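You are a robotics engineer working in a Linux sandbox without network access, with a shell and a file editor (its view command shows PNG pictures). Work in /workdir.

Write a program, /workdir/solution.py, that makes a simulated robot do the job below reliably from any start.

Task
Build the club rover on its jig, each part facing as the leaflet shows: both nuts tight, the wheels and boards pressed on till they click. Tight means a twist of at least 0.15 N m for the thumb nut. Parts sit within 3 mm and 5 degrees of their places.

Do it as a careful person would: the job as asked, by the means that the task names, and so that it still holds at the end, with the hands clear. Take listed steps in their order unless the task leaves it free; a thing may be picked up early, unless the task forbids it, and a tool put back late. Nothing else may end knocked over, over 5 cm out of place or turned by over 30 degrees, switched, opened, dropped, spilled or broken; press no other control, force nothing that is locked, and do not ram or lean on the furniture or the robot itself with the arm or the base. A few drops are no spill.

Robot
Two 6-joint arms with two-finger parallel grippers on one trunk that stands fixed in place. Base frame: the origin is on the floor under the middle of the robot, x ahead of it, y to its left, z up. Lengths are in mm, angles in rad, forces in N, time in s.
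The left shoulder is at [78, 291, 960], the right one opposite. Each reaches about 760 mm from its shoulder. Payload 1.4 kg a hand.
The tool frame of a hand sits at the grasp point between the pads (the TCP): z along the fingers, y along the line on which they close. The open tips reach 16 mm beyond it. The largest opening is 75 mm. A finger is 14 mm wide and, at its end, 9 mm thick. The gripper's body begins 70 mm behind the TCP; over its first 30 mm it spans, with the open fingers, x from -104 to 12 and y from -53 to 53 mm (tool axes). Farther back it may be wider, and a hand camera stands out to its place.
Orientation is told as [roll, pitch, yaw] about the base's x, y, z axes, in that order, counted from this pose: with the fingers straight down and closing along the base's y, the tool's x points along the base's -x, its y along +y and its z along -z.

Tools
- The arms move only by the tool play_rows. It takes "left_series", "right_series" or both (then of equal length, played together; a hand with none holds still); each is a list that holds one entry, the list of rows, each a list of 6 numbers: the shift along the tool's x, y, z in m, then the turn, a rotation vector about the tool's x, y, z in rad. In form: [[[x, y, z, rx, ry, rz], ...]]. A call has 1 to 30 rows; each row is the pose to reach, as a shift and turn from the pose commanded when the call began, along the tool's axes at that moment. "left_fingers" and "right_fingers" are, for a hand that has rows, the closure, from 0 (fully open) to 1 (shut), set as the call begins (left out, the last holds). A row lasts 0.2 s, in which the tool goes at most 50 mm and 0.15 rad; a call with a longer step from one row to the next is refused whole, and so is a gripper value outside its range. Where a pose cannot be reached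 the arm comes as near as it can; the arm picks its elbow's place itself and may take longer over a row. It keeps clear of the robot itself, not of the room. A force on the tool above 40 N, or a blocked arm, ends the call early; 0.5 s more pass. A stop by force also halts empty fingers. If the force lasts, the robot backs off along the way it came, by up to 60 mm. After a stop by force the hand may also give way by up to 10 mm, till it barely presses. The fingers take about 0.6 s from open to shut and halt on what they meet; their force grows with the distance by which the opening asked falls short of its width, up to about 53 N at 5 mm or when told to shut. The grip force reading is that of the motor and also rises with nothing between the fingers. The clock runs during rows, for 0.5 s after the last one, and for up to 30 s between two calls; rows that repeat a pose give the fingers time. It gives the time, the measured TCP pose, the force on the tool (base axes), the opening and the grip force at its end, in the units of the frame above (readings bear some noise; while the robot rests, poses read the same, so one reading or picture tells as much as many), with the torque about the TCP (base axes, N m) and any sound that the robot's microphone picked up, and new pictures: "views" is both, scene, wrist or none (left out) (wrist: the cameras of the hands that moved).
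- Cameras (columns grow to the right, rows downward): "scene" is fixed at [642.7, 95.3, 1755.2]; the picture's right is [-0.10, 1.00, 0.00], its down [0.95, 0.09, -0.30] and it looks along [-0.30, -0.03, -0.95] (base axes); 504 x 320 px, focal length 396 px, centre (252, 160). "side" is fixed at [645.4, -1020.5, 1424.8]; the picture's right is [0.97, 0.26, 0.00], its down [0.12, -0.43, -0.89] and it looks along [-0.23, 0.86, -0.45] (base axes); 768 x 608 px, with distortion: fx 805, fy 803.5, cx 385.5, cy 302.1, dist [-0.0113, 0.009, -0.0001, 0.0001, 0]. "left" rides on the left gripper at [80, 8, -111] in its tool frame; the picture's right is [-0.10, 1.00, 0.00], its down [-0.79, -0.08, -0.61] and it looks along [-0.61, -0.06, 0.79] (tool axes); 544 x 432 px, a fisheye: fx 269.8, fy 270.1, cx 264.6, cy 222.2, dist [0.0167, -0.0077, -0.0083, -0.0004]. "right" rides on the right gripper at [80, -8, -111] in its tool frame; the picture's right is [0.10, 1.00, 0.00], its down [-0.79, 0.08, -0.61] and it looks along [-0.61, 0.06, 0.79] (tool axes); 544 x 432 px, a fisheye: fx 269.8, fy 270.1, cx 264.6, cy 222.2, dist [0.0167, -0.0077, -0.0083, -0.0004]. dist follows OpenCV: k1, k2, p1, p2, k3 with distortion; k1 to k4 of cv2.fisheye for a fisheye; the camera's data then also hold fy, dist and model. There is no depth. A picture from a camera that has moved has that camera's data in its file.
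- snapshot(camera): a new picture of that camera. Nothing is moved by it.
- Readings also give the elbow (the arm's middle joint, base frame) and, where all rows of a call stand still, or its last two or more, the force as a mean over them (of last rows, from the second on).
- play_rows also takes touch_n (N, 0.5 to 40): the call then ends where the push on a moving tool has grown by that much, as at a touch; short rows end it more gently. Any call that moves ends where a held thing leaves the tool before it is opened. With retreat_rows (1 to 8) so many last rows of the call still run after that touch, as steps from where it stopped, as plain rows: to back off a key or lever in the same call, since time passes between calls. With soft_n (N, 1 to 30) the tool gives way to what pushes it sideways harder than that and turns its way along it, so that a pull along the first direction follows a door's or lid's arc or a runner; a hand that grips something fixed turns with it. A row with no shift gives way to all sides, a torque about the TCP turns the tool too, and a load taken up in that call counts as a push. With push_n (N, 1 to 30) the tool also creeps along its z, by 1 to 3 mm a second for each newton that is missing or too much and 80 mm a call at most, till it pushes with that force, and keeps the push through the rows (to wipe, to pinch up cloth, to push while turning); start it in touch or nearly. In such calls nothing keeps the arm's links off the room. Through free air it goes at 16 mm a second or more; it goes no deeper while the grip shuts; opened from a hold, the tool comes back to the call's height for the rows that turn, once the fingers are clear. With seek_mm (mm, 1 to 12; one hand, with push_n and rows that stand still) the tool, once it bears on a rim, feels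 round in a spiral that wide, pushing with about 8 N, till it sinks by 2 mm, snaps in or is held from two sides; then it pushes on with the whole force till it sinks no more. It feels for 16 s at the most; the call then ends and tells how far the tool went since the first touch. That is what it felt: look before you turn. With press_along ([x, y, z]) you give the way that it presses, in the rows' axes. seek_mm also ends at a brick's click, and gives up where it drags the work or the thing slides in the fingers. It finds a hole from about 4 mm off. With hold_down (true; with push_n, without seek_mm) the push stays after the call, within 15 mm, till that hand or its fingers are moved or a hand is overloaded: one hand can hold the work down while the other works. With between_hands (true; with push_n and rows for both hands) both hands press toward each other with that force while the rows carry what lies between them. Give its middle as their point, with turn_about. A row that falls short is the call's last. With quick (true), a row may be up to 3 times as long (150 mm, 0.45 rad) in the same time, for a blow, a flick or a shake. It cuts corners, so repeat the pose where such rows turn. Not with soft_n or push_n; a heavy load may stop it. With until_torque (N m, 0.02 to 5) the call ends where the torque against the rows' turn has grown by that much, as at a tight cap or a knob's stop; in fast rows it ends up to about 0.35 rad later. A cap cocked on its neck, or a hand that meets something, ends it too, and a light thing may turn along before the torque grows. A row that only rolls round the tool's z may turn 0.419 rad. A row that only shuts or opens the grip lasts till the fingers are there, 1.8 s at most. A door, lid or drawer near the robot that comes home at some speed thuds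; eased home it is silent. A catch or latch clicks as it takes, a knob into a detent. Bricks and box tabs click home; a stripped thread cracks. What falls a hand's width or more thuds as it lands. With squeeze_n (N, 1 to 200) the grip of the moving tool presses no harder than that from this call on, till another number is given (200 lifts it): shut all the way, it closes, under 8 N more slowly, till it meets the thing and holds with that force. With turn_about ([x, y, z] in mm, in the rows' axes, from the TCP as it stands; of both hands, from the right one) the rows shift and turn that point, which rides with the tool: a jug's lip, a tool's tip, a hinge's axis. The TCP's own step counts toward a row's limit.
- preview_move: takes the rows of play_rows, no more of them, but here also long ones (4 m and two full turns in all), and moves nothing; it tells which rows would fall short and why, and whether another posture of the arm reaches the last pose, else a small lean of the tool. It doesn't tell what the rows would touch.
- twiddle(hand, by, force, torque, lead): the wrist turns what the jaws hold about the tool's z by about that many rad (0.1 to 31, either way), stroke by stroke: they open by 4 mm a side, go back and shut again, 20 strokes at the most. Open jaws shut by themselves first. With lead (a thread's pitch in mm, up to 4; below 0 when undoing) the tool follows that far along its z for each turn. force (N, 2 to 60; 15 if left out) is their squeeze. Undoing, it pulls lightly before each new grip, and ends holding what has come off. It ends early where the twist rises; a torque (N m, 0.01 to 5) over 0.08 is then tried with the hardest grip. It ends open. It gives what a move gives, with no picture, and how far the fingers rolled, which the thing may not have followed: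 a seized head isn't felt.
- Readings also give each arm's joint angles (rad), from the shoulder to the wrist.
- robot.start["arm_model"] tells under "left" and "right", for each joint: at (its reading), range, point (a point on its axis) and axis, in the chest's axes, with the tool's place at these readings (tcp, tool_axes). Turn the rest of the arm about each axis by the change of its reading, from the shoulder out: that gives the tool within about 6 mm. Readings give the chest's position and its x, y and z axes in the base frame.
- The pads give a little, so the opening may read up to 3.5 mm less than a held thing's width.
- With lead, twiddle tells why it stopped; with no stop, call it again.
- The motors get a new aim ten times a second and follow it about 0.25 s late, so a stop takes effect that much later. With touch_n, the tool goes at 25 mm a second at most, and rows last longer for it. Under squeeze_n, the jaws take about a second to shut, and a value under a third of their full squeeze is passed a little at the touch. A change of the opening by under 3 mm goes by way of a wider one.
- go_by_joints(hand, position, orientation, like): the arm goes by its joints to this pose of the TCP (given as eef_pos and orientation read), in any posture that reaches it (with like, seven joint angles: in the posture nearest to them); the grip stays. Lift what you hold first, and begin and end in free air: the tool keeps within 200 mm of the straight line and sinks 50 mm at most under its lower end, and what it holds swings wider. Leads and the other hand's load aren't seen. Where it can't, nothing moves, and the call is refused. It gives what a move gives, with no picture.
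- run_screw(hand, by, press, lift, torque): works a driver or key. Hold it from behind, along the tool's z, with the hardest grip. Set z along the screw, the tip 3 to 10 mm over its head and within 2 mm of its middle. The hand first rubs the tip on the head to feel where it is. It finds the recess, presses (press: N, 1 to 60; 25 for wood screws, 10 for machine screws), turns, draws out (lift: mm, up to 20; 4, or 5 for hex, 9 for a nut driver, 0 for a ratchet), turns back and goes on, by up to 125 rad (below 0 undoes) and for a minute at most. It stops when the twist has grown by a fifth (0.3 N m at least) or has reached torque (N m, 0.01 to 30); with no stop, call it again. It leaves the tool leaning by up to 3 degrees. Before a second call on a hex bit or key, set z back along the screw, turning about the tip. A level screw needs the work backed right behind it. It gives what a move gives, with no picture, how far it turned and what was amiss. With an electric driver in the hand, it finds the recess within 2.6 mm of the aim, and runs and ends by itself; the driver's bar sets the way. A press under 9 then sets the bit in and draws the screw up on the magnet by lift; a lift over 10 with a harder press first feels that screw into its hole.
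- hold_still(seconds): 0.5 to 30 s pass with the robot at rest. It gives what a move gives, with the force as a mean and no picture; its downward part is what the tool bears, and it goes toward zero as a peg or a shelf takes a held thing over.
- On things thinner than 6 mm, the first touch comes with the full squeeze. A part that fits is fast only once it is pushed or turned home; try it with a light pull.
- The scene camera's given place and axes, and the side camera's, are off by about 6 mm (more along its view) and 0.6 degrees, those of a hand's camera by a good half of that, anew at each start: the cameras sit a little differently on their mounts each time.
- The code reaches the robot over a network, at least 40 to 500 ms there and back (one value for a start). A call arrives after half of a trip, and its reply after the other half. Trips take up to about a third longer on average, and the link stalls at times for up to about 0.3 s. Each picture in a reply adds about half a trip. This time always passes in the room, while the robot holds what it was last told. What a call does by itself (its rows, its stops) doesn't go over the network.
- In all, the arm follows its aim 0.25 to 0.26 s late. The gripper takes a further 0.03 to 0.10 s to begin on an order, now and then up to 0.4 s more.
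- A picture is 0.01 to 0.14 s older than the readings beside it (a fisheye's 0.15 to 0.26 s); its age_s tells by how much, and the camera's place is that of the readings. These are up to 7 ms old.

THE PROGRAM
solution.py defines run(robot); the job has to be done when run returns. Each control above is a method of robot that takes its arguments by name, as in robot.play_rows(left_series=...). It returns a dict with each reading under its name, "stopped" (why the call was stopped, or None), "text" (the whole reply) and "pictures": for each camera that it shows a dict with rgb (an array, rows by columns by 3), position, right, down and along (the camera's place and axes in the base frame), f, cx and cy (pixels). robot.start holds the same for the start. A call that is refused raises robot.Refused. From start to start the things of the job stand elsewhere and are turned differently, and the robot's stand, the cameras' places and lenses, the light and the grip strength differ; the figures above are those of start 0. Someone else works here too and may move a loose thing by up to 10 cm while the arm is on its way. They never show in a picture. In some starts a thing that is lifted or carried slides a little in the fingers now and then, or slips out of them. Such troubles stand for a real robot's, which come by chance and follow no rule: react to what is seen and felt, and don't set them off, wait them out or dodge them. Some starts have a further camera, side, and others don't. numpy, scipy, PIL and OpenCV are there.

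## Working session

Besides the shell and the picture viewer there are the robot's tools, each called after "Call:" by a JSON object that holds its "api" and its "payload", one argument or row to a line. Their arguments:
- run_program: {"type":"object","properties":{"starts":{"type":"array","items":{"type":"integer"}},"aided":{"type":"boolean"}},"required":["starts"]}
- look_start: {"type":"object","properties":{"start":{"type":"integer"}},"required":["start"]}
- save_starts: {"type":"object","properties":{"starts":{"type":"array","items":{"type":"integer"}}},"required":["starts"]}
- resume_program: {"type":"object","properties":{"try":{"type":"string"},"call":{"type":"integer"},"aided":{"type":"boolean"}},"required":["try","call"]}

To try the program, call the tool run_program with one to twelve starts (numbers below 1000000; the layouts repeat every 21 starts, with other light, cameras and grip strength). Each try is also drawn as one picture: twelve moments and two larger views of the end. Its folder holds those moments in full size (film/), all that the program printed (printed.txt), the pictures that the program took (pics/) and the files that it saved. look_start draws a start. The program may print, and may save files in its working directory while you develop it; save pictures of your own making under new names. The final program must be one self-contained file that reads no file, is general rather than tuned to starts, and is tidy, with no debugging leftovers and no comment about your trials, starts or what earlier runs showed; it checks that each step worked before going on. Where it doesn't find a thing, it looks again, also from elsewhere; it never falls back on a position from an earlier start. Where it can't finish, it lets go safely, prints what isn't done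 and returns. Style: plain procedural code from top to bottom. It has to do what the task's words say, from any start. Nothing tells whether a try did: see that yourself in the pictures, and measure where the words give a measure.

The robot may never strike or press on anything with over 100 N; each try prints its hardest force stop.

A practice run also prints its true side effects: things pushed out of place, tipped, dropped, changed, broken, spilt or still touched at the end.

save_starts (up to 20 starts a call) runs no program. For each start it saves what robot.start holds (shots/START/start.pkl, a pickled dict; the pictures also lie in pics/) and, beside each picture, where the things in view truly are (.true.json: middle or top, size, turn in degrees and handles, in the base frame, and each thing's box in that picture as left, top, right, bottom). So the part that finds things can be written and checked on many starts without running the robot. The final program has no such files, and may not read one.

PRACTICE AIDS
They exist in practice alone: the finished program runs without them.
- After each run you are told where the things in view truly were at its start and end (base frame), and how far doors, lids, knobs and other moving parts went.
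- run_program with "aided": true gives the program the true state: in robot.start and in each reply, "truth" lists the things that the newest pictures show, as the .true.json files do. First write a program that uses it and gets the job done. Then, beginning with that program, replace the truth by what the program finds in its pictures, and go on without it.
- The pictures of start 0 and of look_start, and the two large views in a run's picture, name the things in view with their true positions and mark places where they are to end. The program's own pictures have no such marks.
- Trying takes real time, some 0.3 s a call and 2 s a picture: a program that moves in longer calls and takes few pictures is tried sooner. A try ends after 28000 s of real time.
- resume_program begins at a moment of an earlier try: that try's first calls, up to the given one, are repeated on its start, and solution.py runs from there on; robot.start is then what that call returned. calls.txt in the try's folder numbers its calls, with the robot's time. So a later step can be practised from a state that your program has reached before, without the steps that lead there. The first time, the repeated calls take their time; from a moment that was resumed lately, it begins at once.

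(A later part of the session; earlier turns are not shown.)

```bash
cd /workdir; ls -la . dev dev/src; wc -l dev/src/*.py
```

```text
.:
total 40
drwxr-xr-x  8 agent agent 4096 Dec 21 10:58 .
drwxr-xr-x 22 root  root  4096 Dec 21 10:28 ..
drwxr-xr-x  4 agent agent 4096 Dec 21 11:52 dev
drwxr-xr-x  2 agent agent 4096 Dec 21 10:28 pics
drwxr-xr-x 15 agent agent 4096 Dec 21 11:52 runs
drwxr-xr-x 42 agent agent 4096 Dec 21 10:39 shots
-rw-r--r--  1 agent agent 1815 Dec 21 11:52 solution.py
drwxr-xr-x  3 agent agent 4096 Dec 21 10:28 start0
drwxr-xr-x  2 agent agent 4096 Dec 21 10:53 v

dev:
total 168660
drwxr-xr-x 4 agent agent     4096 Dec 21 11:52 .
drwxr-xr-x 8 agent agent     4096 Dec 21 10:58 ..
-rw-r--r-- 1 agent agent 95339637 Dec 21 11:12 V.pkl
-rw-r--r-- 1 agent agent 77125697 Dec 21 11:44 V2.pkl
-rw-r--r-- 1 agent agent     1332 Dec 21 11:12 W.pkl
drwxr-xr-x 2 agent agent     4096 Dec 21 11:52 __pycache__
-rw-r--r-- 1 agent agent     4565 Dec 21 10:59 ba.pkl
-rw-r--r-- 1 agent agent     3318 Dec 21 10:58 ba.py
-rw-r--r-- 1 agent agent     5389 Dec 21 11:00 ba2.pkl
-rw-r--r-- 1 agent agent     1217 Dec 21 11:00 ba2.py
-rw-r--r-- 1 agent agent      127 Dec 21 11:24 build.py
-rw-r--r-- 1 agent agent      354 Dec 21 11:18 c2.py
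-rw-r--r-- 1 agent agent     1694 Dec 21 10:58 cam.py
-rw-r--r-- 1 agent agent     1014 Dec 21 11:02 ch.pkl
-rw-r--r-- 1 agent agent      968 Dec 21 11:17 crop.py
-rw-r--r-- 1 agent agent     5001 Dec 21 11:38 dv.py
-rw-r--r-- 1 agent agent     2904 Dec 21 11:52 ex.py
-rw-r--r-- 1 agent agent     1770 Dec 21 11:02 f_ch.py
-rw-r--r-- 1 agent agent     2011 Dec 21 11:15 f_g.py
-rw-r--r-- 1 agent agent     1541 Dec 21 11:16 f_g2.py
-rw-r--r-- 1 agent agent     1191 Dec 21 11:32 f_g3.py
-rw-r--r-- 1 agent agent     1959 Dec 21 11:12 f_k.py
-rw-r--r-- 1 agent agent     4768 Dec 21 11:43 f_p.py
-rw-r--r-- 1 agent agent     4138 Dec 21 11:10 f_w.py
-rw-r--r-- 1 agent agent     1028 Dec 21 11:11 f_w2.py
-rw-r--r-- 1 agent agent     2886 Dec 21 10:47 kin.py
-rw-r--r-- 1 agent agent    52943 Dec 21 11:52 lib.py
-rw-r--r-- 1 agent agent     3611 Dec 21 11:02 mfit.py
-rw-r--r-- 1 agent agent      832 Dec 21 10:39 mont.py
-rw-r--r-- 1 agent agent     1087 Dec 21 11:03 o1.py
-rw-r--r-- 1 agent agent      732 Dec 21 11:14 o2.py
drwxr-xr-x 2 agent agent     4096 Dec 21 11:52 src
-rw-r--r-- 1 agent agent     1209 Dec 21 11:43 t_cal.py
-rw-r--r-- 1 agent agent     2006 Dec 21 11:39 t_cal2.py
-rw-r--r-- 1 agent agent      262 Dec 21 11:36 t_jig.py
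-rw-r--r-- 1 agent agent      658 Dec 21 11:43 t_m.py
-rw-r--r-- 1 agent agent      851 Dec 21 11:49 t_reach.py
-rw-r--r-- 1 agent agent     1426 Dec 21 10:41 tab.py
-rw-r--r-- 1 agent agent      669 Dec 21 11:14 tri.py
-rw-r--r-- 1 agent agent     6831 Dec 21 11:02 vis.py
-rw-r--r-- 1 agent agent     1103 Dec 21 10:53 vw.py
-rw-r--r-- 1 agent agent     2444 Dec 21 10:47 xp.py

dev/src:
total 76
drwxr-xr-x 2 agent agent 4096 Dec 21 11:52 .
drwxr-xr-x 4 agent agent 4096 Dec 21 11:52 ..
-rw-r--r-- 1 agent agent 7666 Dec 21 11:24 a_geom.py
-rw-r--r-- 1 agent agent 5492 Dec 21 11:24 b_solid.py
-rw-r--r-- 1 agent agent 3783 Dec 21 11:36 c_models.py
-rw-r--r-- 1 agent agent 8122 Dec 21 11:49 c_parts.py
-rw-r--r-- 1 agent agent 4582 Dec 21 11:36 d_track.py
-rw-r--r-- 1 agent agent 8928 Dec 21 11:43 e_calib.py
-rw-r--r-- 1 agent agent 3354 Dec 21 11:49 g_clear.py
-rw-r--r-- 1 agent agent 9977 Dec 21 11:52 h_move.py
-rw-r--r-- 1 agent agent 1039 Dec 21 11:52 i_find.py
  203 dev/src/a_geom.py
  102 dev/src/b_solid.py
   71 dev/src/c_models.py
  144 dev/src/c_parts.py
   72 dev/src/d_track.py
  182 dev/src/e_calib.py
   65 dev/src/g_clear.py
  205 dev/src/h_move.py
   27 dev/src/i_find.py
 1071 total
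```

```bash
cd /workdir/dev/src; cat a_geom.py b_solid.py
```

```text
"""Builds the club rover on its jig.

Lengths are in mm. Poses are 4 x 4 matrices in the jig frame unless said otherwise: its origin lies on the
floor under the middle of the chassis, x runs along the wheels' axle, y toward the leaflet and z up.
"""
import heapq
from types import SimpleNamespace as Record

import cv2
import numpy as np
from scipy.optimize import least_squares
from scipy.spatial import ConvexHull
from scipy.spatial.transform import Rotation

HANDS = ("left", "right")
OTHER = {"left": "right", "right": "left"}
EYE = np.eye(4)


class Trouble(Exception):
    """A step did not work out as planned."""


# ---------------------------------------------------------------- poses

def shift(*xyz):
    pose = np.eye(4)
    pose[:3, 3] = np.ravel(xyz)
    return pose


def turn(axis, angle):
    """Pose (or stack of poses) turned about a coordinate axis."""
    angle = np.asarray(angle, float)
    pose = np.zeros(angle.shape + (4, 4))
    i, j = (axis + 1) % 3, (axis + 2) % 3
    pose[..., axis, axis] = pose[..., 3, 3] = 1
    pose[..., i, i] = pose[..., j, j] = np.cos(angle)
    pose[..., j, i] = np.sin(angle)
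    pose[..., i, j] = -np.sin(angle)
    return pose


def pose_of(axes, place):
    pose = shift(place)
    pose[:3, :3] = axes
    return pose


def inverse(pose):
    back = np.zeros_like(pose)
    back[..., :3, :3] = np.swapaxes(pose[..., :3, :3], -1, -2)
    back[..., :3, 3] = -(back[..., :3, :3] @ pose[..., :3, 3:])[..., 0]
    back[..., 3, 3] = 1
    return back


def from_step(step):
    """Pose from a shift and a rotation vector."""
    return pose_of(Rotation.from_rotvec(step[3:]).as_matrix(), step[:3])


def to_step(pose):
    return np.concatenate([pose[..., :3, 3], Rotation.from_matrix(pose[..., :3, :3]).as_rotvec()], -1)


def carry(pose, points):
    """Points moved by a pose, or by each of a stack of poses."""
    if pose.ndim == 2:
        return points @ pose[:3, :3].T + pose[:3, 3]
    return points @ np.swapaxes(pose[..., :3, :3], -1, -2) + pose[..., None, :3, 3]


def norm(vectors):
    return np.linalg.norm(vectors, axis=-1)


def unit(vector):
    return vector / (norm(vector)[..., None] + 1e-12)


def apart(a, b):
    """Distance and angle (degrees) between two poses."""
    step = to_step(inverse(a) @ b)
    return norm(step[..., :3]), np.degrees(norm(step[..., 3:]))


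# ---------------------------------------------------------------- the arms' geometry (robot's base frame)

ARM_FOOT = {"left": np.array([60.0, 300, 960]), "right": np.array([60.0, -300, 960])}
SHOULDER, UPPER_ARM, FOREARM, WRIST, HAND = 20.0, 264.0, (245.0, 0, 60.0), 74.0, (44.0, 0, 166.3)
JOINT_LOW = np.array([-2.5, -1.535, 0.035, -1.535, -1.535, -2.059])
JOINT_HIGH = np.array([2.5, 2.059, 3.054, 1.535, 1.535, 2.059])
FINGERS_DOWN = np.diag([-1.0, 1, -1])


def link_poses(hand, q):
    """Upper arm, forearm, both wrist links and tool at these joint angles."""
    upper = shift(ARM_FOOT[hand]) @ turn(2, q[..., 0]) @ shift(SHOULDER, 0, 0) @ turn(1, q[..., 1])
    fore = upper @ shift(0, 0, UPPER_ARM) @ turn(1, q[..., 2] - np.pi / 2)
    wrist = fore @ shift(FOREARM) @ turn(1, q[..., 3] + np.pi / 2)
    flange = wrist @ shift(0, 0, WRIST) @ turn(0, q[..., 4])
    return upper, fore, wrist, flange, flange @ turn(2, q[..., 5]) @ shift(HAND)


def tool_pose(hand, q):
    return link_poses(hand, q)[-1]


def joint_angles(hand, tool):
    """Joint angles for tool poses, and the room left to the nearest limit (negative: out of reach)."""
    x, z = tool[..., :3, 0], tool[..., :3, 2]
    centre = tool[..., :3, 3] - HAND[0] * x - HAND[2] * z - ARM_FOOT[hand]
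    swing = np.arctan2(centre[..., 1], centre[..., 0])
    cos, sin = np.cos(swing), np.sin(swing)
    pitch = np.arctan2(-z[..., 2], z[..., 0] * cos + z[..., 1] * sin)
    lean = np.arcsin(np.clip(z[..., 0] * sin - z[..., 1] * cos, -1, 1))
    out = np.hypot(centre[..., 0], centre[..., 1]) - SHOULDER - WRIST * np.cos(pitch)
    up = centre[..., 2] + WRIST * np.sin(pitch)
    span, fore = np.hypot(out, up), np.hypot(FOREARM[0], FOREARM[2])
    bend = np.arccos(np.clip((span ** 2 - UPPER_ARM ** 2 - fore ** 2) / (2 * UPPER_ARM * fore), -1, 1))
    shoulder = np.arctan2(out, up) - np.arctan2(fore * np.sin(bend), UPPER_ARM + fore * np.cos(bend))
    elbow = bend + np.arctan2(FOREARM[2], FOREARM[0])
    level = np.stack([-np.sin(pitch) * cos, -np.sin(pitch) * sin, -np.cos(pitch)], -1)
    roll = np.arctan2((np.cross(level, x) * z).sum(-1), (level * x).sum(-1))
    q = np.stack([swing, shoulder, elbow, pitch - shoulder - elbow + np.pi / 2, lean, roll], -1)
    room = np.minimum(q - JOINT_LOW, JOINT_HIGH - q).min(-1)
    return q, np.minimum(room, (UPPER_ARM + fore - span) / 100)


def read_pose(reply, hand):
    axes = Rotation.from_euler("xyz", reply[hand + "_orientation"]).as_matrix() @ FINGERS_DOWN
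    return pose_of(axes, reply[hand + "_eef_pos"])


def pointing(place, heading, tilt=0.0):
    """Tool pose with the fingers tilted from straight down toward a heading (both in degrees)."""
    return shift(place) @ turn(2, np.radians(heading)) @ turn(1, -np.radians(tilt)) @ pose_of(FINGERS_DOWN, (0, 0, 0))


# ---------------------------------------------------------------- cameras

def camera_pose(picture):
    u, _, v = np.linalg.svd(np.array([picture["right"], picture["down"], picture["along"]]).T)
    return pose_of(u @ v, picture["position"])


def project(view, points):
    """Pixels of points given in the camera's axes."""
    x, y, z = points[..., 0], points[..., 1], points[..., 2]
    if view.fisheye:
        radius = np.hypot(x, y) + 1e-9
        angle = np.arctan2(radius, z)
        scale = angle * np.polyval(view.bend, np.minimum(angle * angle, 1.9)) / radius
    else:
        z = np.maximum(z, 1)
        scale = np.polyval(view.bend, np.minimum((x * x + y * y) / (z * z), 1)) / z
    return np.stack([x * scale, y * scale], -1) * view.focal + view.centre


def rays(view, pixels):
    """Unit rays through pixels, in the camera's axes."""
    flat = (pixels - view.centre) / view.focal
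    radius = norm(flat)[..., None] + 1e-9
    angle = radius
    for _ in range(4):
        angle = radius / np.polyval(view.bend, np.minimum(angle * angle, 1.9))
    if not view.fisheye:
        angle = np.arctan(angle)
    return np.concatenate([flat / radius * np.sin(angle), np.cos(angle)], -1)


def in_picture(view, pixels):
    inside = ((pixels > 3) & (pixels < np.array(view.rgb.shape[1::-1]) - 4)).all(-1)
    return inside & (norm(pixels - view.centre) < view.focal[0]) if view.fisheye else inside


def sample(image, pixels):
    """Values of an image at a 2-D array of pixels."""
    return cv2.remap(image, pixels.astype(np.float32), None, cv2.INTER_LINEAR, borderMode=cv2.BORDER_REPLICATE)


def pixel_grid(view, pitch):
    rows, columns = view.rgb.shape[:2]
    grid = np.mgrid[pitch // 2:columns:pitch, pitch // 2:rows:pitch].reshape(2, -1).T
    return grid[in_picture(view, grid)]


def new_view(picture, pose):
    """A picture with its lens and the pose of its camera."""
    fisheye = picture.get("model") == "fisheye"
    k = list(picture["dist"]) if picture.get("dist") is not None else [0] * 5
    view = Record(rgb=picture["rgb"], pose=pose, fisheye=fisheye, near=[], hand=None,
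                  bend=k[3::-1] + [1] if fisheye else [k[4], k[1], k[0], 1],
                  focal=np.array([picture["f"], picture.get("fy") or picture["f"]]),
                  centre=np.array([picture["cx"], picture["cy"]]) - 0.5)
    set_gain(view, np.ones(3))
    return view


def set_gain(view, gain):
    view.gain = np.float32(gain)
    view.image = cv2.GaussianBlur(view.rgb * view.gain, (0, 0), 0.6)


# ---------------------------------------------------------------- painted convex solids

# Typical colour, and how widely the brightness varies.
PAINTS = {
    "mat": (82, 118, 101, 1), "wood": (158, 137, 92, 1), "table": (199, 204, 198, 1), "paper": (209, 211, 207, 1),
    "blue": (28, 59, 127, 1), "navy": (71, 98, 127, 1), "white": (185, 193, 198, 1), "socket": (48, 53, 60, 1),
    "slot": (34, 36, 37, 1), "stud": (90, 78, 47, 1.5), "steel": (150, 160, 162, 1.8), "grey": (58, 60, 66, 1.2),
    "black": (32, 33, 36, 1), "brass": (130, 100, 35, 1.6), "bore": (60, 45, 15, 1.3), "yellow": (215, 175, 25, 1),
    "red": (190, 35, 33, 1), "hole": (55, 35, 32, 1.5), "orange": (190, 75, 25, 1.3), "hub": (110, 120, 115, 1.4),
    "cell": (40, 150, 75, 1), "copper": (180, 85, 45, 1.3), "green": (28, 100, 48, 1), "maroon": (150, 30, 30, 1),
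    "trimmer": (45, 90, 185, 1), "teal": (18, 100, 110, 1), "mesh": (85, 88, 92, 1), "gold": (150, 135, 75, 1.6),
}
PAINT_INDEX = {name: index for index, name in enumerate(PAINTS)}


def tone(rgb):
    """Two hue values and the log of the brightness, scaled so that 1 is a typical spread."""
    red, green, blue = np.moveaxis(np.asarray(rgb, np.float32), -1, 0)
    total = red + green + blue + 60
    return np.stack([11 * (red - green) / total, 6.5 * (red + green - 2 * blue) / total, 2.2 * np.log(total)], -1)


COLOURS = np.array([paint[:3] for paint in PAINTS.values()], float)
TONES = tone(COLOURS)
TONE_SPREADS = np.array([(1, 1, paint[3]) for paint in PAINTS.values()], np.float32)


def likeness(tones, paint):
    """From 1 to 0: how well tones fit a paint. Paint -1 is unknown."""
    unlike = (((tones - TONES[paint]) / TONE_SPREADS[paint]) ** 2).sum(-1)
    return np.where(paint < 0, 0.5, 1 / (1 + unlike / 2.5))


def loft(paint, *rings):
    """Convex solid through rings of corners."""
    rings = np.array(rings, float)
    corners = rings.reshape(-1, 3)
    planes = ConvexHull(corners).equations
    planes = planes[np.unique(planes.round(4) + 0.0, axis=0, return_index=True)[1]]
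    edges = np.concatenate([np.stack([rings, np.roll(rings, 1, 1)], 2), np.stack([rings[:-1], rings[1:]], 2)])
    middle = (corners.min(0) + corners.max(0)) / 2
    return Record(paint=PAINT_INDEX[paint], planes=planes, edges=edges.reshape(-1, 2, 3), corners=corners,
                  middle=middle, radius=norm(corners - middle).max())


def box(paint, *spans):
    """Each span is a pair of bounds, or a width about zero."""
    x, y, z = [(-span / 2, span / 2) if np.isscalar(span) else span for span in spans]
    return loft(paint, *[[(x[0], y[0], h), (x[1], y[0], h), (x[1], y[1], h), (x[0], y[1], h)] for h in z])


def about(middle, width):
    return middle - width / 2, middle + width / 2


def rod(paint, axis, middle, *stations, sides=16):
    """Round solid along an axis; each station is a place on the axis and the diameter there."""
    angles = np.arange(sides) * 2 * np.pi / sides
    circle = np.c_[np.cos(angles), np.sin(angles)] * (1 + (np.pi / sides) ** 2 / 3) / 2
    return loft(paint, *[np.insert(circle * across + middle, axis, at, 1) for at, across in stations])


def model(solids, pitch=2.0, counts=None):
    """Solids with points along their edges."""
    edges = np.concatenate([solid.edges for solid in solids])
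    owner = np.repeat(np.arange(len(solids)), [len(solid.edges) for solid in solids])
    along = edges[:, 1] - edges[:, 0]
    if counts is None:
        counts = np.maximum(1, np.round(norm(along) / np.maximum(pitch, 0.35 * np.sqrt(norm(along))))).astype(int)
    edge = np.repeat(np.arange(len(edges)), counts)
    share = np.concatenate([(np.arange(count) + 0.5) / count for count in counts])
    return Record(solids=solids, counts=counts, points=edges[edge, 0] + along[edge] * share[:, None],
                  along=unit(along[edge]), owner=owner[edge], corners=np.concatenate([s.corners for s in solids]),
                  middles=np.array([s.middle for s in solids]), radii=np.array([s.radius for s in solids]))


def cast(scene, eye, directions):
    """What rays from the pose `eye` meet in a list of (model, pose): depth, paint, index in the list, solid."""
    depth = np.full(len(directions), 1e4)
    paint, thing, piece = np.full((3, len(directions)), -1)
    for index, (shape, pose) in enumerate(scene):
        local = inverse(pose) @ eye
        origin, ways = local[:3, 3], directions @ local[:3, :3].T
        toward = shape.middles - origin
        tangent = (toward ** 2).sum(1) - shape.radii ** 2
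        passes = (toward @ ways.T > np.sqrt(np.maximum(tangent, 0))[:, None]) | (tangent < 0)[:, None]
        for number in np.flatnonzero(passes.any(1)):
            solid, chosen = shape.solids[number], np.flatnonzero(passes[number])
            slope = solid.planes[:, :3] @ ways[chosen].T + 1e-12
            reach = -(solid.planes[:, :3] @ origin + solid.planes[:, 3])[:, None] / slope
            enters, leaves = np.where(slope < 0, reach, -1e9).max(0), np.where(slope > 0, reach, 1e9).min(0)
            hit = (enters < leaves) & (enters > 0) & (enters < depth[chosen])
            chosen = chosen[hit]
            depth[chosen], paint[chosen], thing[chosen], piece[chosen] = enters[hit], solid.paint, index, number
    return depth, paint, thing, piece


def distance_to(shape, points):
    """Lower bound of each point's distance from a model; negative inside."""
    return np.min([(points @ s.planes[:, :3].T + s.planes[:, 3]).max(-1) for s in shape.solids], 0)
```

```bash
cd /workdir/dev/src; cat c_models.py c_parts.py
```

```text
# ---------------------------------------------------------------- the bench, the chassis and the gripper

TABLE, MAT, DECK = 740.0, 750.0, 773.6
SIDES = (-1, 1)
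STUD = (27.3, 56.15)
STUD_TOP, SOCKET_TOP = DECK + 40.3, DECK + 8.4
BATTERY_BAY, MOTOR_BAY = (0.0, 47.75), (46.55, 46.2)
CONTROLLER_SOCKET, SONAR_SOCKET, LINE_SOCKET = (18.16, -20.8), (0.0, -59.1), (0.0, -80.3)


def frame(paint, x, y, z, wall):
    return [box(paint, (x[0], x[0] + wall), y, z), box(paint, (x[1] - wall, x[1]), y, z),
            box(paint, (x[0] + wall, x[1] - wall), (y[0], y[0] + wall), z),
            box(paint, (x[0] + wall, x[1] - wall), (y[1] - wall, y[1]), z)]


def socket(x, y, width, length):
    return [box("socket", about(x, width), about(y, length), (DECK, SOCKET_TOP)),
            box("slot", about(x, width - 4.9), about(y, length - 4.9), (SOCKET_TOP, SOCKET_TOP + 0.02))]


def chassis_solids():
    walls = (DECK, DECK + 5.5)
    solids = [box("blue", 120, 172, (DECK - 1.8, DECK))]
    solids += frame("white", (-19, 19), about(BATTERY_BAY[1], 64.3), walls, 2.37)
    solids += socket(*SONAR_SOCKET, 15.9, 7.3) + socket(*LINE_SOCKET, 26.05, 7.3)
    for side in SIDES:
        stud = (side * STUD[0], STUD[1])
        solids += frame("white", about(side * MOTOR_BAY[0], 24.9), about(MOTOR_BAY[1], 71.35), walls, 2.37)
        solids += socket(side * CONTROLLER_SOCKET[0], CONTROLLER_SOCKET[1], 7.3, 44.05)
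        solids += [rod("stud", 2, stud, (DECK, 7.6), (DECK + 22.4, 7.6), sides=12),
                   rod("steel", 2, stud, (DECK + 22.4, 4.7), (STUD_TOP, 4.7), sides=12)]
    return solids


def bench_solids():
    """The table, both work boards and the wooden blocks that are fixed to the green one."""
    block = 765.5
    solids = [box("table", (-500, 620), (-204.3, 560), (TABLE - 30, TABLE)),
              box("wood", 720, (-164.9, 144.9), (TABLE, MAT - 0.02)), box("mat", 712.5, (-161.1, 141.1), (MAT - 1, MAT)),
              box("wood", (366.2, 606), (65.9, 486), (TABLE, MAT - 0.02)), box("navy", (370, 602), (69.7, 482), (MAT - 1, MAT)),
              box("paper", (-346.2, -245.5), (-159.3, -144.8), (MAT, MAT + 0.2)),
              box("wood", about(260.4, 89), (-79.6, 99.8), (MAT, block))]
    for x, y, width, length in ((242.2, 61.2, 2.6, 41.3), (278.6, 61.2, 2.6, 41.3), (260.4, -9.5, 10.8, 2.6), (260.4, -71.7, 20.8, 2.6)):
        solids.append(box("slot", about(x, width), about(y, length), (block, block + 0.02)))
    for side in SIDES:
        solids += [box("wood", about(side * 64.85, 7.5), (-49.8, -15.4), (MAT, 772.7)),
                   box("wood", about(side * 47.8, 14.4), (87, 92.3), (MAT, 772.3)),
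                   box("wood", about(side * 48.7, 12.3), (-93.5, -88.2), (MAT, 772.7)),
                   box("wood", about(side * 48, 14.8), 172, (MAT, 771.6)),
                   box("wood", about(side * 160.8, 29.4), about(65.5, 58.2), (MAT, 760.2)),
                   box("wood", about(-260.8 + side * 35.1, 7.4), about(-80, 39.4), (MAT, 757.8))]
    return solids


def finger_solids(gap):
    """Both fingers in the tool's frame. Each section: z, x from and to, thickness at both of these."""
    sections = ((15.5, -4.6, 5.8, 2.7, 2.7), (6.3, -13.6, 6.1, 3.4, 4.3), (-12, -26.8, 6.3, 4, 7.3), (-38.4, -60, 6.3, 4, 18.3))
    solids = []
    for side in SIDES:
        rings = [[(x, side * (gap / 2 + y), z) for x, y in ((back, 0), (front, 0), (front, thick), (back, thin))]
                 for z, back, front, thin, thick in sections]
        solids += [loft("grey", near, far) for near, far in zip(rings, rings[1:])]
    return solids


SETTING = model(bench_solids() + chassis_solids(), 3)
CHASSIS = model(chassis_solids(), 2)
PALM = model([box("grey", (-104, 12), 130, (-111, -44)), box("grey", (-70, 6), 125, (-44, -38.4))])


# ---------------------------------------------------------------- the parts, each in the axes that it has when built in

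def battery_solids():
    solids = [box("black", 32, 57, (-9.5, -2))] + frame("black", (-16, 16), (-28.5, 28.5), (-2, 6), 1.2)
    for side in SIDES:
        solids += [rod("cell", 1, (side * 7.5, 2), (-side * 24.4, 14.3), (side * 12.9, 14.3)),
                   rod("copper", 1, (side * 7.5, 2), (side * 12.9, 14.3), (side * 24.4, 14.3))]
    return solids


def bevelled(paint, width, height, bevel, y):
    x, z = width / 2, height / 2
    ring = [(x, z - bevel), (x - bevel, z), (bevel - x, z), (-x, z - bevel)]
    ring += [(-a, -b) for a, b in ring]
    return loft(paint, *[[(a, at, b) for a, b in ring] for at in y])


def motor_solids():
    return [bevelled("yellow", 18.6, 22.2, 1, (-2.9, 31.7)), box("yellow", 8.2, (-15, -2.9), 21.8),
            bevelled("steel", 16.4, 19.6, 4, (-25.6, -2.9)), bevelled("black", 16, 18, 1.5, (-31.7, -25.6)),
            rod("white", 0, (SHAFT_Y, 0), (9.3, 7.5), (15.2, 7.5), sides=12),
            rod("white", 0, (SHAFT_Y, 0), (15.2, 4.6), (23, 4.6), sides=12)]


def clamp_solids():
    return [box("red", 108, 22, 8)] + [rod("hole", 2, (side * 27.1, 0), (-4.02, 6.3), (4.02, 6.3), sides=12) for side in SIDES]


def nut_solids():
    return [rod("brass", 2, (0, 0), (-2, 22.7), (6.4, 22.7), (7, 21.5), sides=24), rod("brass", 2, (0, 0), (-7, 13), (-2, 13)),
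            rod("bore", 2, (0, 0), (-7.02, 5.5), (7.02, 5.5), sides=10)]


def wheel_solids():
    return [rod("black", 0, (0, 0), (-8, 52), (-6, 56), (6, 56), (8, 52), sides=32),
            rod("orange", 0, (0, 0), (0, 41.7), (8.02, 41.7), sides=24), rod("hub", 0, (0, 0), (-8.02, 41.4), (0, 41.4), sides=24)]


def controller_solids():
    solids = [box("green", 43.9, 52, (-1.6, 0)), box("steel", 12.7, (10, 25.5), (0, 9)),
              box("black", 12.9, about(-6.1, 12.9), (0, 1.5)), box("red", about(12, 4.6), about(-18.2, 4.6), (0, 2.8))]
    for side in SIDES:
        x = side * CONTROLLER_SOCKET[0]
        solids += [box("black", about(x, 6.8), 42.5, (-8.6, -1.6)), box("gold", about(x, 0.8), 39, (-14.7, -8.6))]
    return solids


def line_sensor_solids():
    return [box("maroon", 75.8, 28.7, (-1.6, 0)), box("black", 75.6, (-14, -2.9), (-24.6, -1.6)),
            box("black", 24.2, about(10.7, 6.5), (-8.6, -1.6)), box("gold", 19, about(10.7, 0.8), (-14.7, -8.6))
            ] + [box("trimmer", about(14 * place, 4.7), about(-7.6, 4.7), (0, 2.9)) for place in range(-2, 3)]


def sonar_solids():
    solids = [box("teal", 45, 1.6, 20.6), box("black", 14, 6.5, (-15.4, -8.5)), box("gold", 9.2, 0.8, (-21.5, -15.4))]
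    for side in SIDES:
        solids += [rod("steel", 1, (side * 13, 0), (-12.6, 15.6), (-0.8, 15.6)),
                   rod("mesh", 1, (side * 13, 0), (-12.62, 12.3), (-12, 12.3))]
    return solids


def pad_points(gap, thickness):
    """Points on the skin of both fingers, in the tool's frame."""
    points = []
    for z in (16, 12, 8, 4, 0, -5, -10, -16, -23, -30, -38):
        back = np.interp(z, (-38, -12, 6, 13), (-60, -27, -14, -7))
        for x in np.linspace(back, 7, int((7 - back) / (4.6 - min(z, 0) / 8)) + 1):
            outer = max(thickness, np.interp(z, (-38, -12, 16), (18, 7.5, 3)) * np.interp(x, (back, 7), (0.5, 1)))
            points += [(x, side * (gap / 2 + y), z) for side in SIDES for y in (0, outer / 2, outer)]
    return np.array(points)


def body_points(gap):
    """Points on the gripper's body, its camera and the wrist, in the tool's frame."""
    half = max(55, gap / 2 + 27)
    blocks = (((-104, 12), half, (-100, -44)), ((-95, 5), 50, (-200, -100)), ((66, 95), 22, (-136, -106)), ((12, 66), 12, (-130, -112)))
    points = []
    for x, y, z in blocks:
        counts = [int((b - a) / 22) + 2 for a, b in (x, (-y, y), z)]
        grid = np.stack(np.meshgrid(*[np.linspace(0, 1, count) for count in counts]), -1).reshape(-1, 3)
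        grid = grid[((grid == 0) | (grid == 1)).any(1)]
        points.append(grid * (x[1] - x[0], 2 * y, z[1] - z[0]) + (x[0], -y, z[0]))
    return np.concatenate(points)


def grasps_of(shape, pinches):
    """Tool poses in a part's frame, their widths and costs. A pinch is an axis, a width and spots to hold."""
    poses, widths, costs = [], [], []
    for axis, width, spots in pinches:
        skin = pad_points(width + 1.5, 3)[::2]
        for rank, spot in enumerate(spots):
            for way in SIDES:
                start = pose_of(np.roll(np.diag([1.0, way, way]), axis - 1, 0), spot)
                for depth in (4, 8, 11):
                    tools = start @ turn(1, np.radians(np.arange(0, 360, 5))) @ shift(0, 0, -depth)
                    tools = tools[distance_to(shape, carry(tools, skin)).min(1) > 0]
                    tools = tools[distance_to(shape, carry(tools, body_points(width)[::3])).min(1) > 6]
                    poses += list(tools)
                    widths += [width] * len(tools)
                    costs += [0.15 * rank + (depth / 11) ** 2 * 0.5] * len(tools)
    return Record(poses=np.array(poses), widths=np.array(widths), costs=np.array(costs))


def new_kind(name, solids, pinches, turns=(EYE,), round_about=None):
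    """`turns` leave the part as it is; a round part may turn freely about one axis."""
    shape = model(solids, 1.5)
    if round_about is not None:
        turns = turn(round_about, np.radians(np.arange(0, 360, 15)))
    return Record(name=name, shape=shape, turns=np.array(turns), round_about=round_about, pinches=pinches, grasps=None,
                  middle=(shape.corners.min(0) + shape.corners.max(0)) / 2, radius=np.ptp(shape.corners, axis=0).max() / 2)


SHAFT_Y = 20.1
HALF_TURNS = [turn(axis, np.pi) for axis in range(3)]
BATTERY = new_kind("battery holder", battery_solids(), [(0, 32, [(0, 0, 1), (0, -12, 1), (0, 12, 1)]), (1, 57.5, [(0, 0, 1)])],
                   (EYE, HALF_TURNS[2]))
MOTOR = new_kind("motor", motor_solids(), [(0, 18.6, [(0, 2, 5), (0, 2, -5), (0, -1, 7), (0, -1, -7)]), (2, 22.2, [(0, 4, 0)])])
CLAMP = new_kind("clamp", clamp_solids(), [(1, 22, [(x, 0, 0) for x in (0, 12, -12, 44, -44)])], [EYE] + HALF_TURNS)
NUT = new_kind("thumb nut", nut_solids(), [(1, 22.7, [(0, 0, 3), (0, 0, 5)])], round_about=2)
WHEEL = new_kind("wheel", wheel_solids(), [(0, 16, [(0, 0, 22)]), (1, 56, [(0, 0, 0), (3, 0, 0)])], round_about=0)
CONTROLLER = new_kind("controller", controller_solids(), [(0, 43.9, [(0, 0, -2), (0, -8, -2)]), (1, 52, [(0, 0, -1)])])
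LINE_SENSOR = new_kind("line sensor", line_sensor_solids(), [(1, 28.7, [(x, 0, -2) for x in (0, 14, -14, 28, -28)]),
                                                              (2, 24.6, [(x, -8.5, -12.3) for x in (7, -7, 21, -21, 34, -34)])])
SONAR = new_kind("sonar", sonar_solids(), [(0, 45, [(0, -1, 2), (0, -1, 6)]), (1, 13.4, [(13, -5.9, 2), (-13, -5.9, 2)]),
                                           (2, 20.6, [(16, 0, 0), (-16, 0, 0)])])


def new_parts():
    """The parts in the leaflet's order, each with its place, the way that it goes in and how far."""
    def part(kind, home, stroke, way=(0, 0, -1), side=0):
        return Record(kind=kind, name={-1: "left ", 0: "", 1: "right "}[side] + kind.name, home=home, stroke=stroke,
                      way=np.array(way, float), side=side, pose=None, done=False)
    axle, board = DECK + 11.2, SOCKET_TOP + 8.6
    parts = [part(BATTERY, shift(*BATTERY_BAY, DECK + 9.5), 5.5)]
    parts += [part(MOTOR, shift(side * MOTOR_BAY[0], MOTOR_BAY[1], axle) @ turn(1, np.pi * (side < 0)), 5.5, side=side) for side in SIDES]
    parts += [part(CLAMP, shift(0, STUD[1], DECK + 26.4), 18)]
    parts += [part(NUT, shift(side * STUD[0], STUD[1], DECK + 37.4), 10, side=side) for side in SIDES]
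    parts += [part(WHEEL, shift(side * 69.8, MOTOR_BAY[1] + SHAFT_Y, axle) @ turn(2, np.pi * (side < 0)), 8, (-side, 0, 0), side)
              for side in SIDES]
    parts += [part(CONTROLLER, shift(0, CONTROLLER_SOCKET[1], board), 6), part(LINE_SENSOR, shift(0, LINE_SOCKET[1] - 10.7, board), 6),
              part(SONAR, shift(*SONAR_SOCKET, SOCKET_TOP + 15.4), 6)]
    return parts
```

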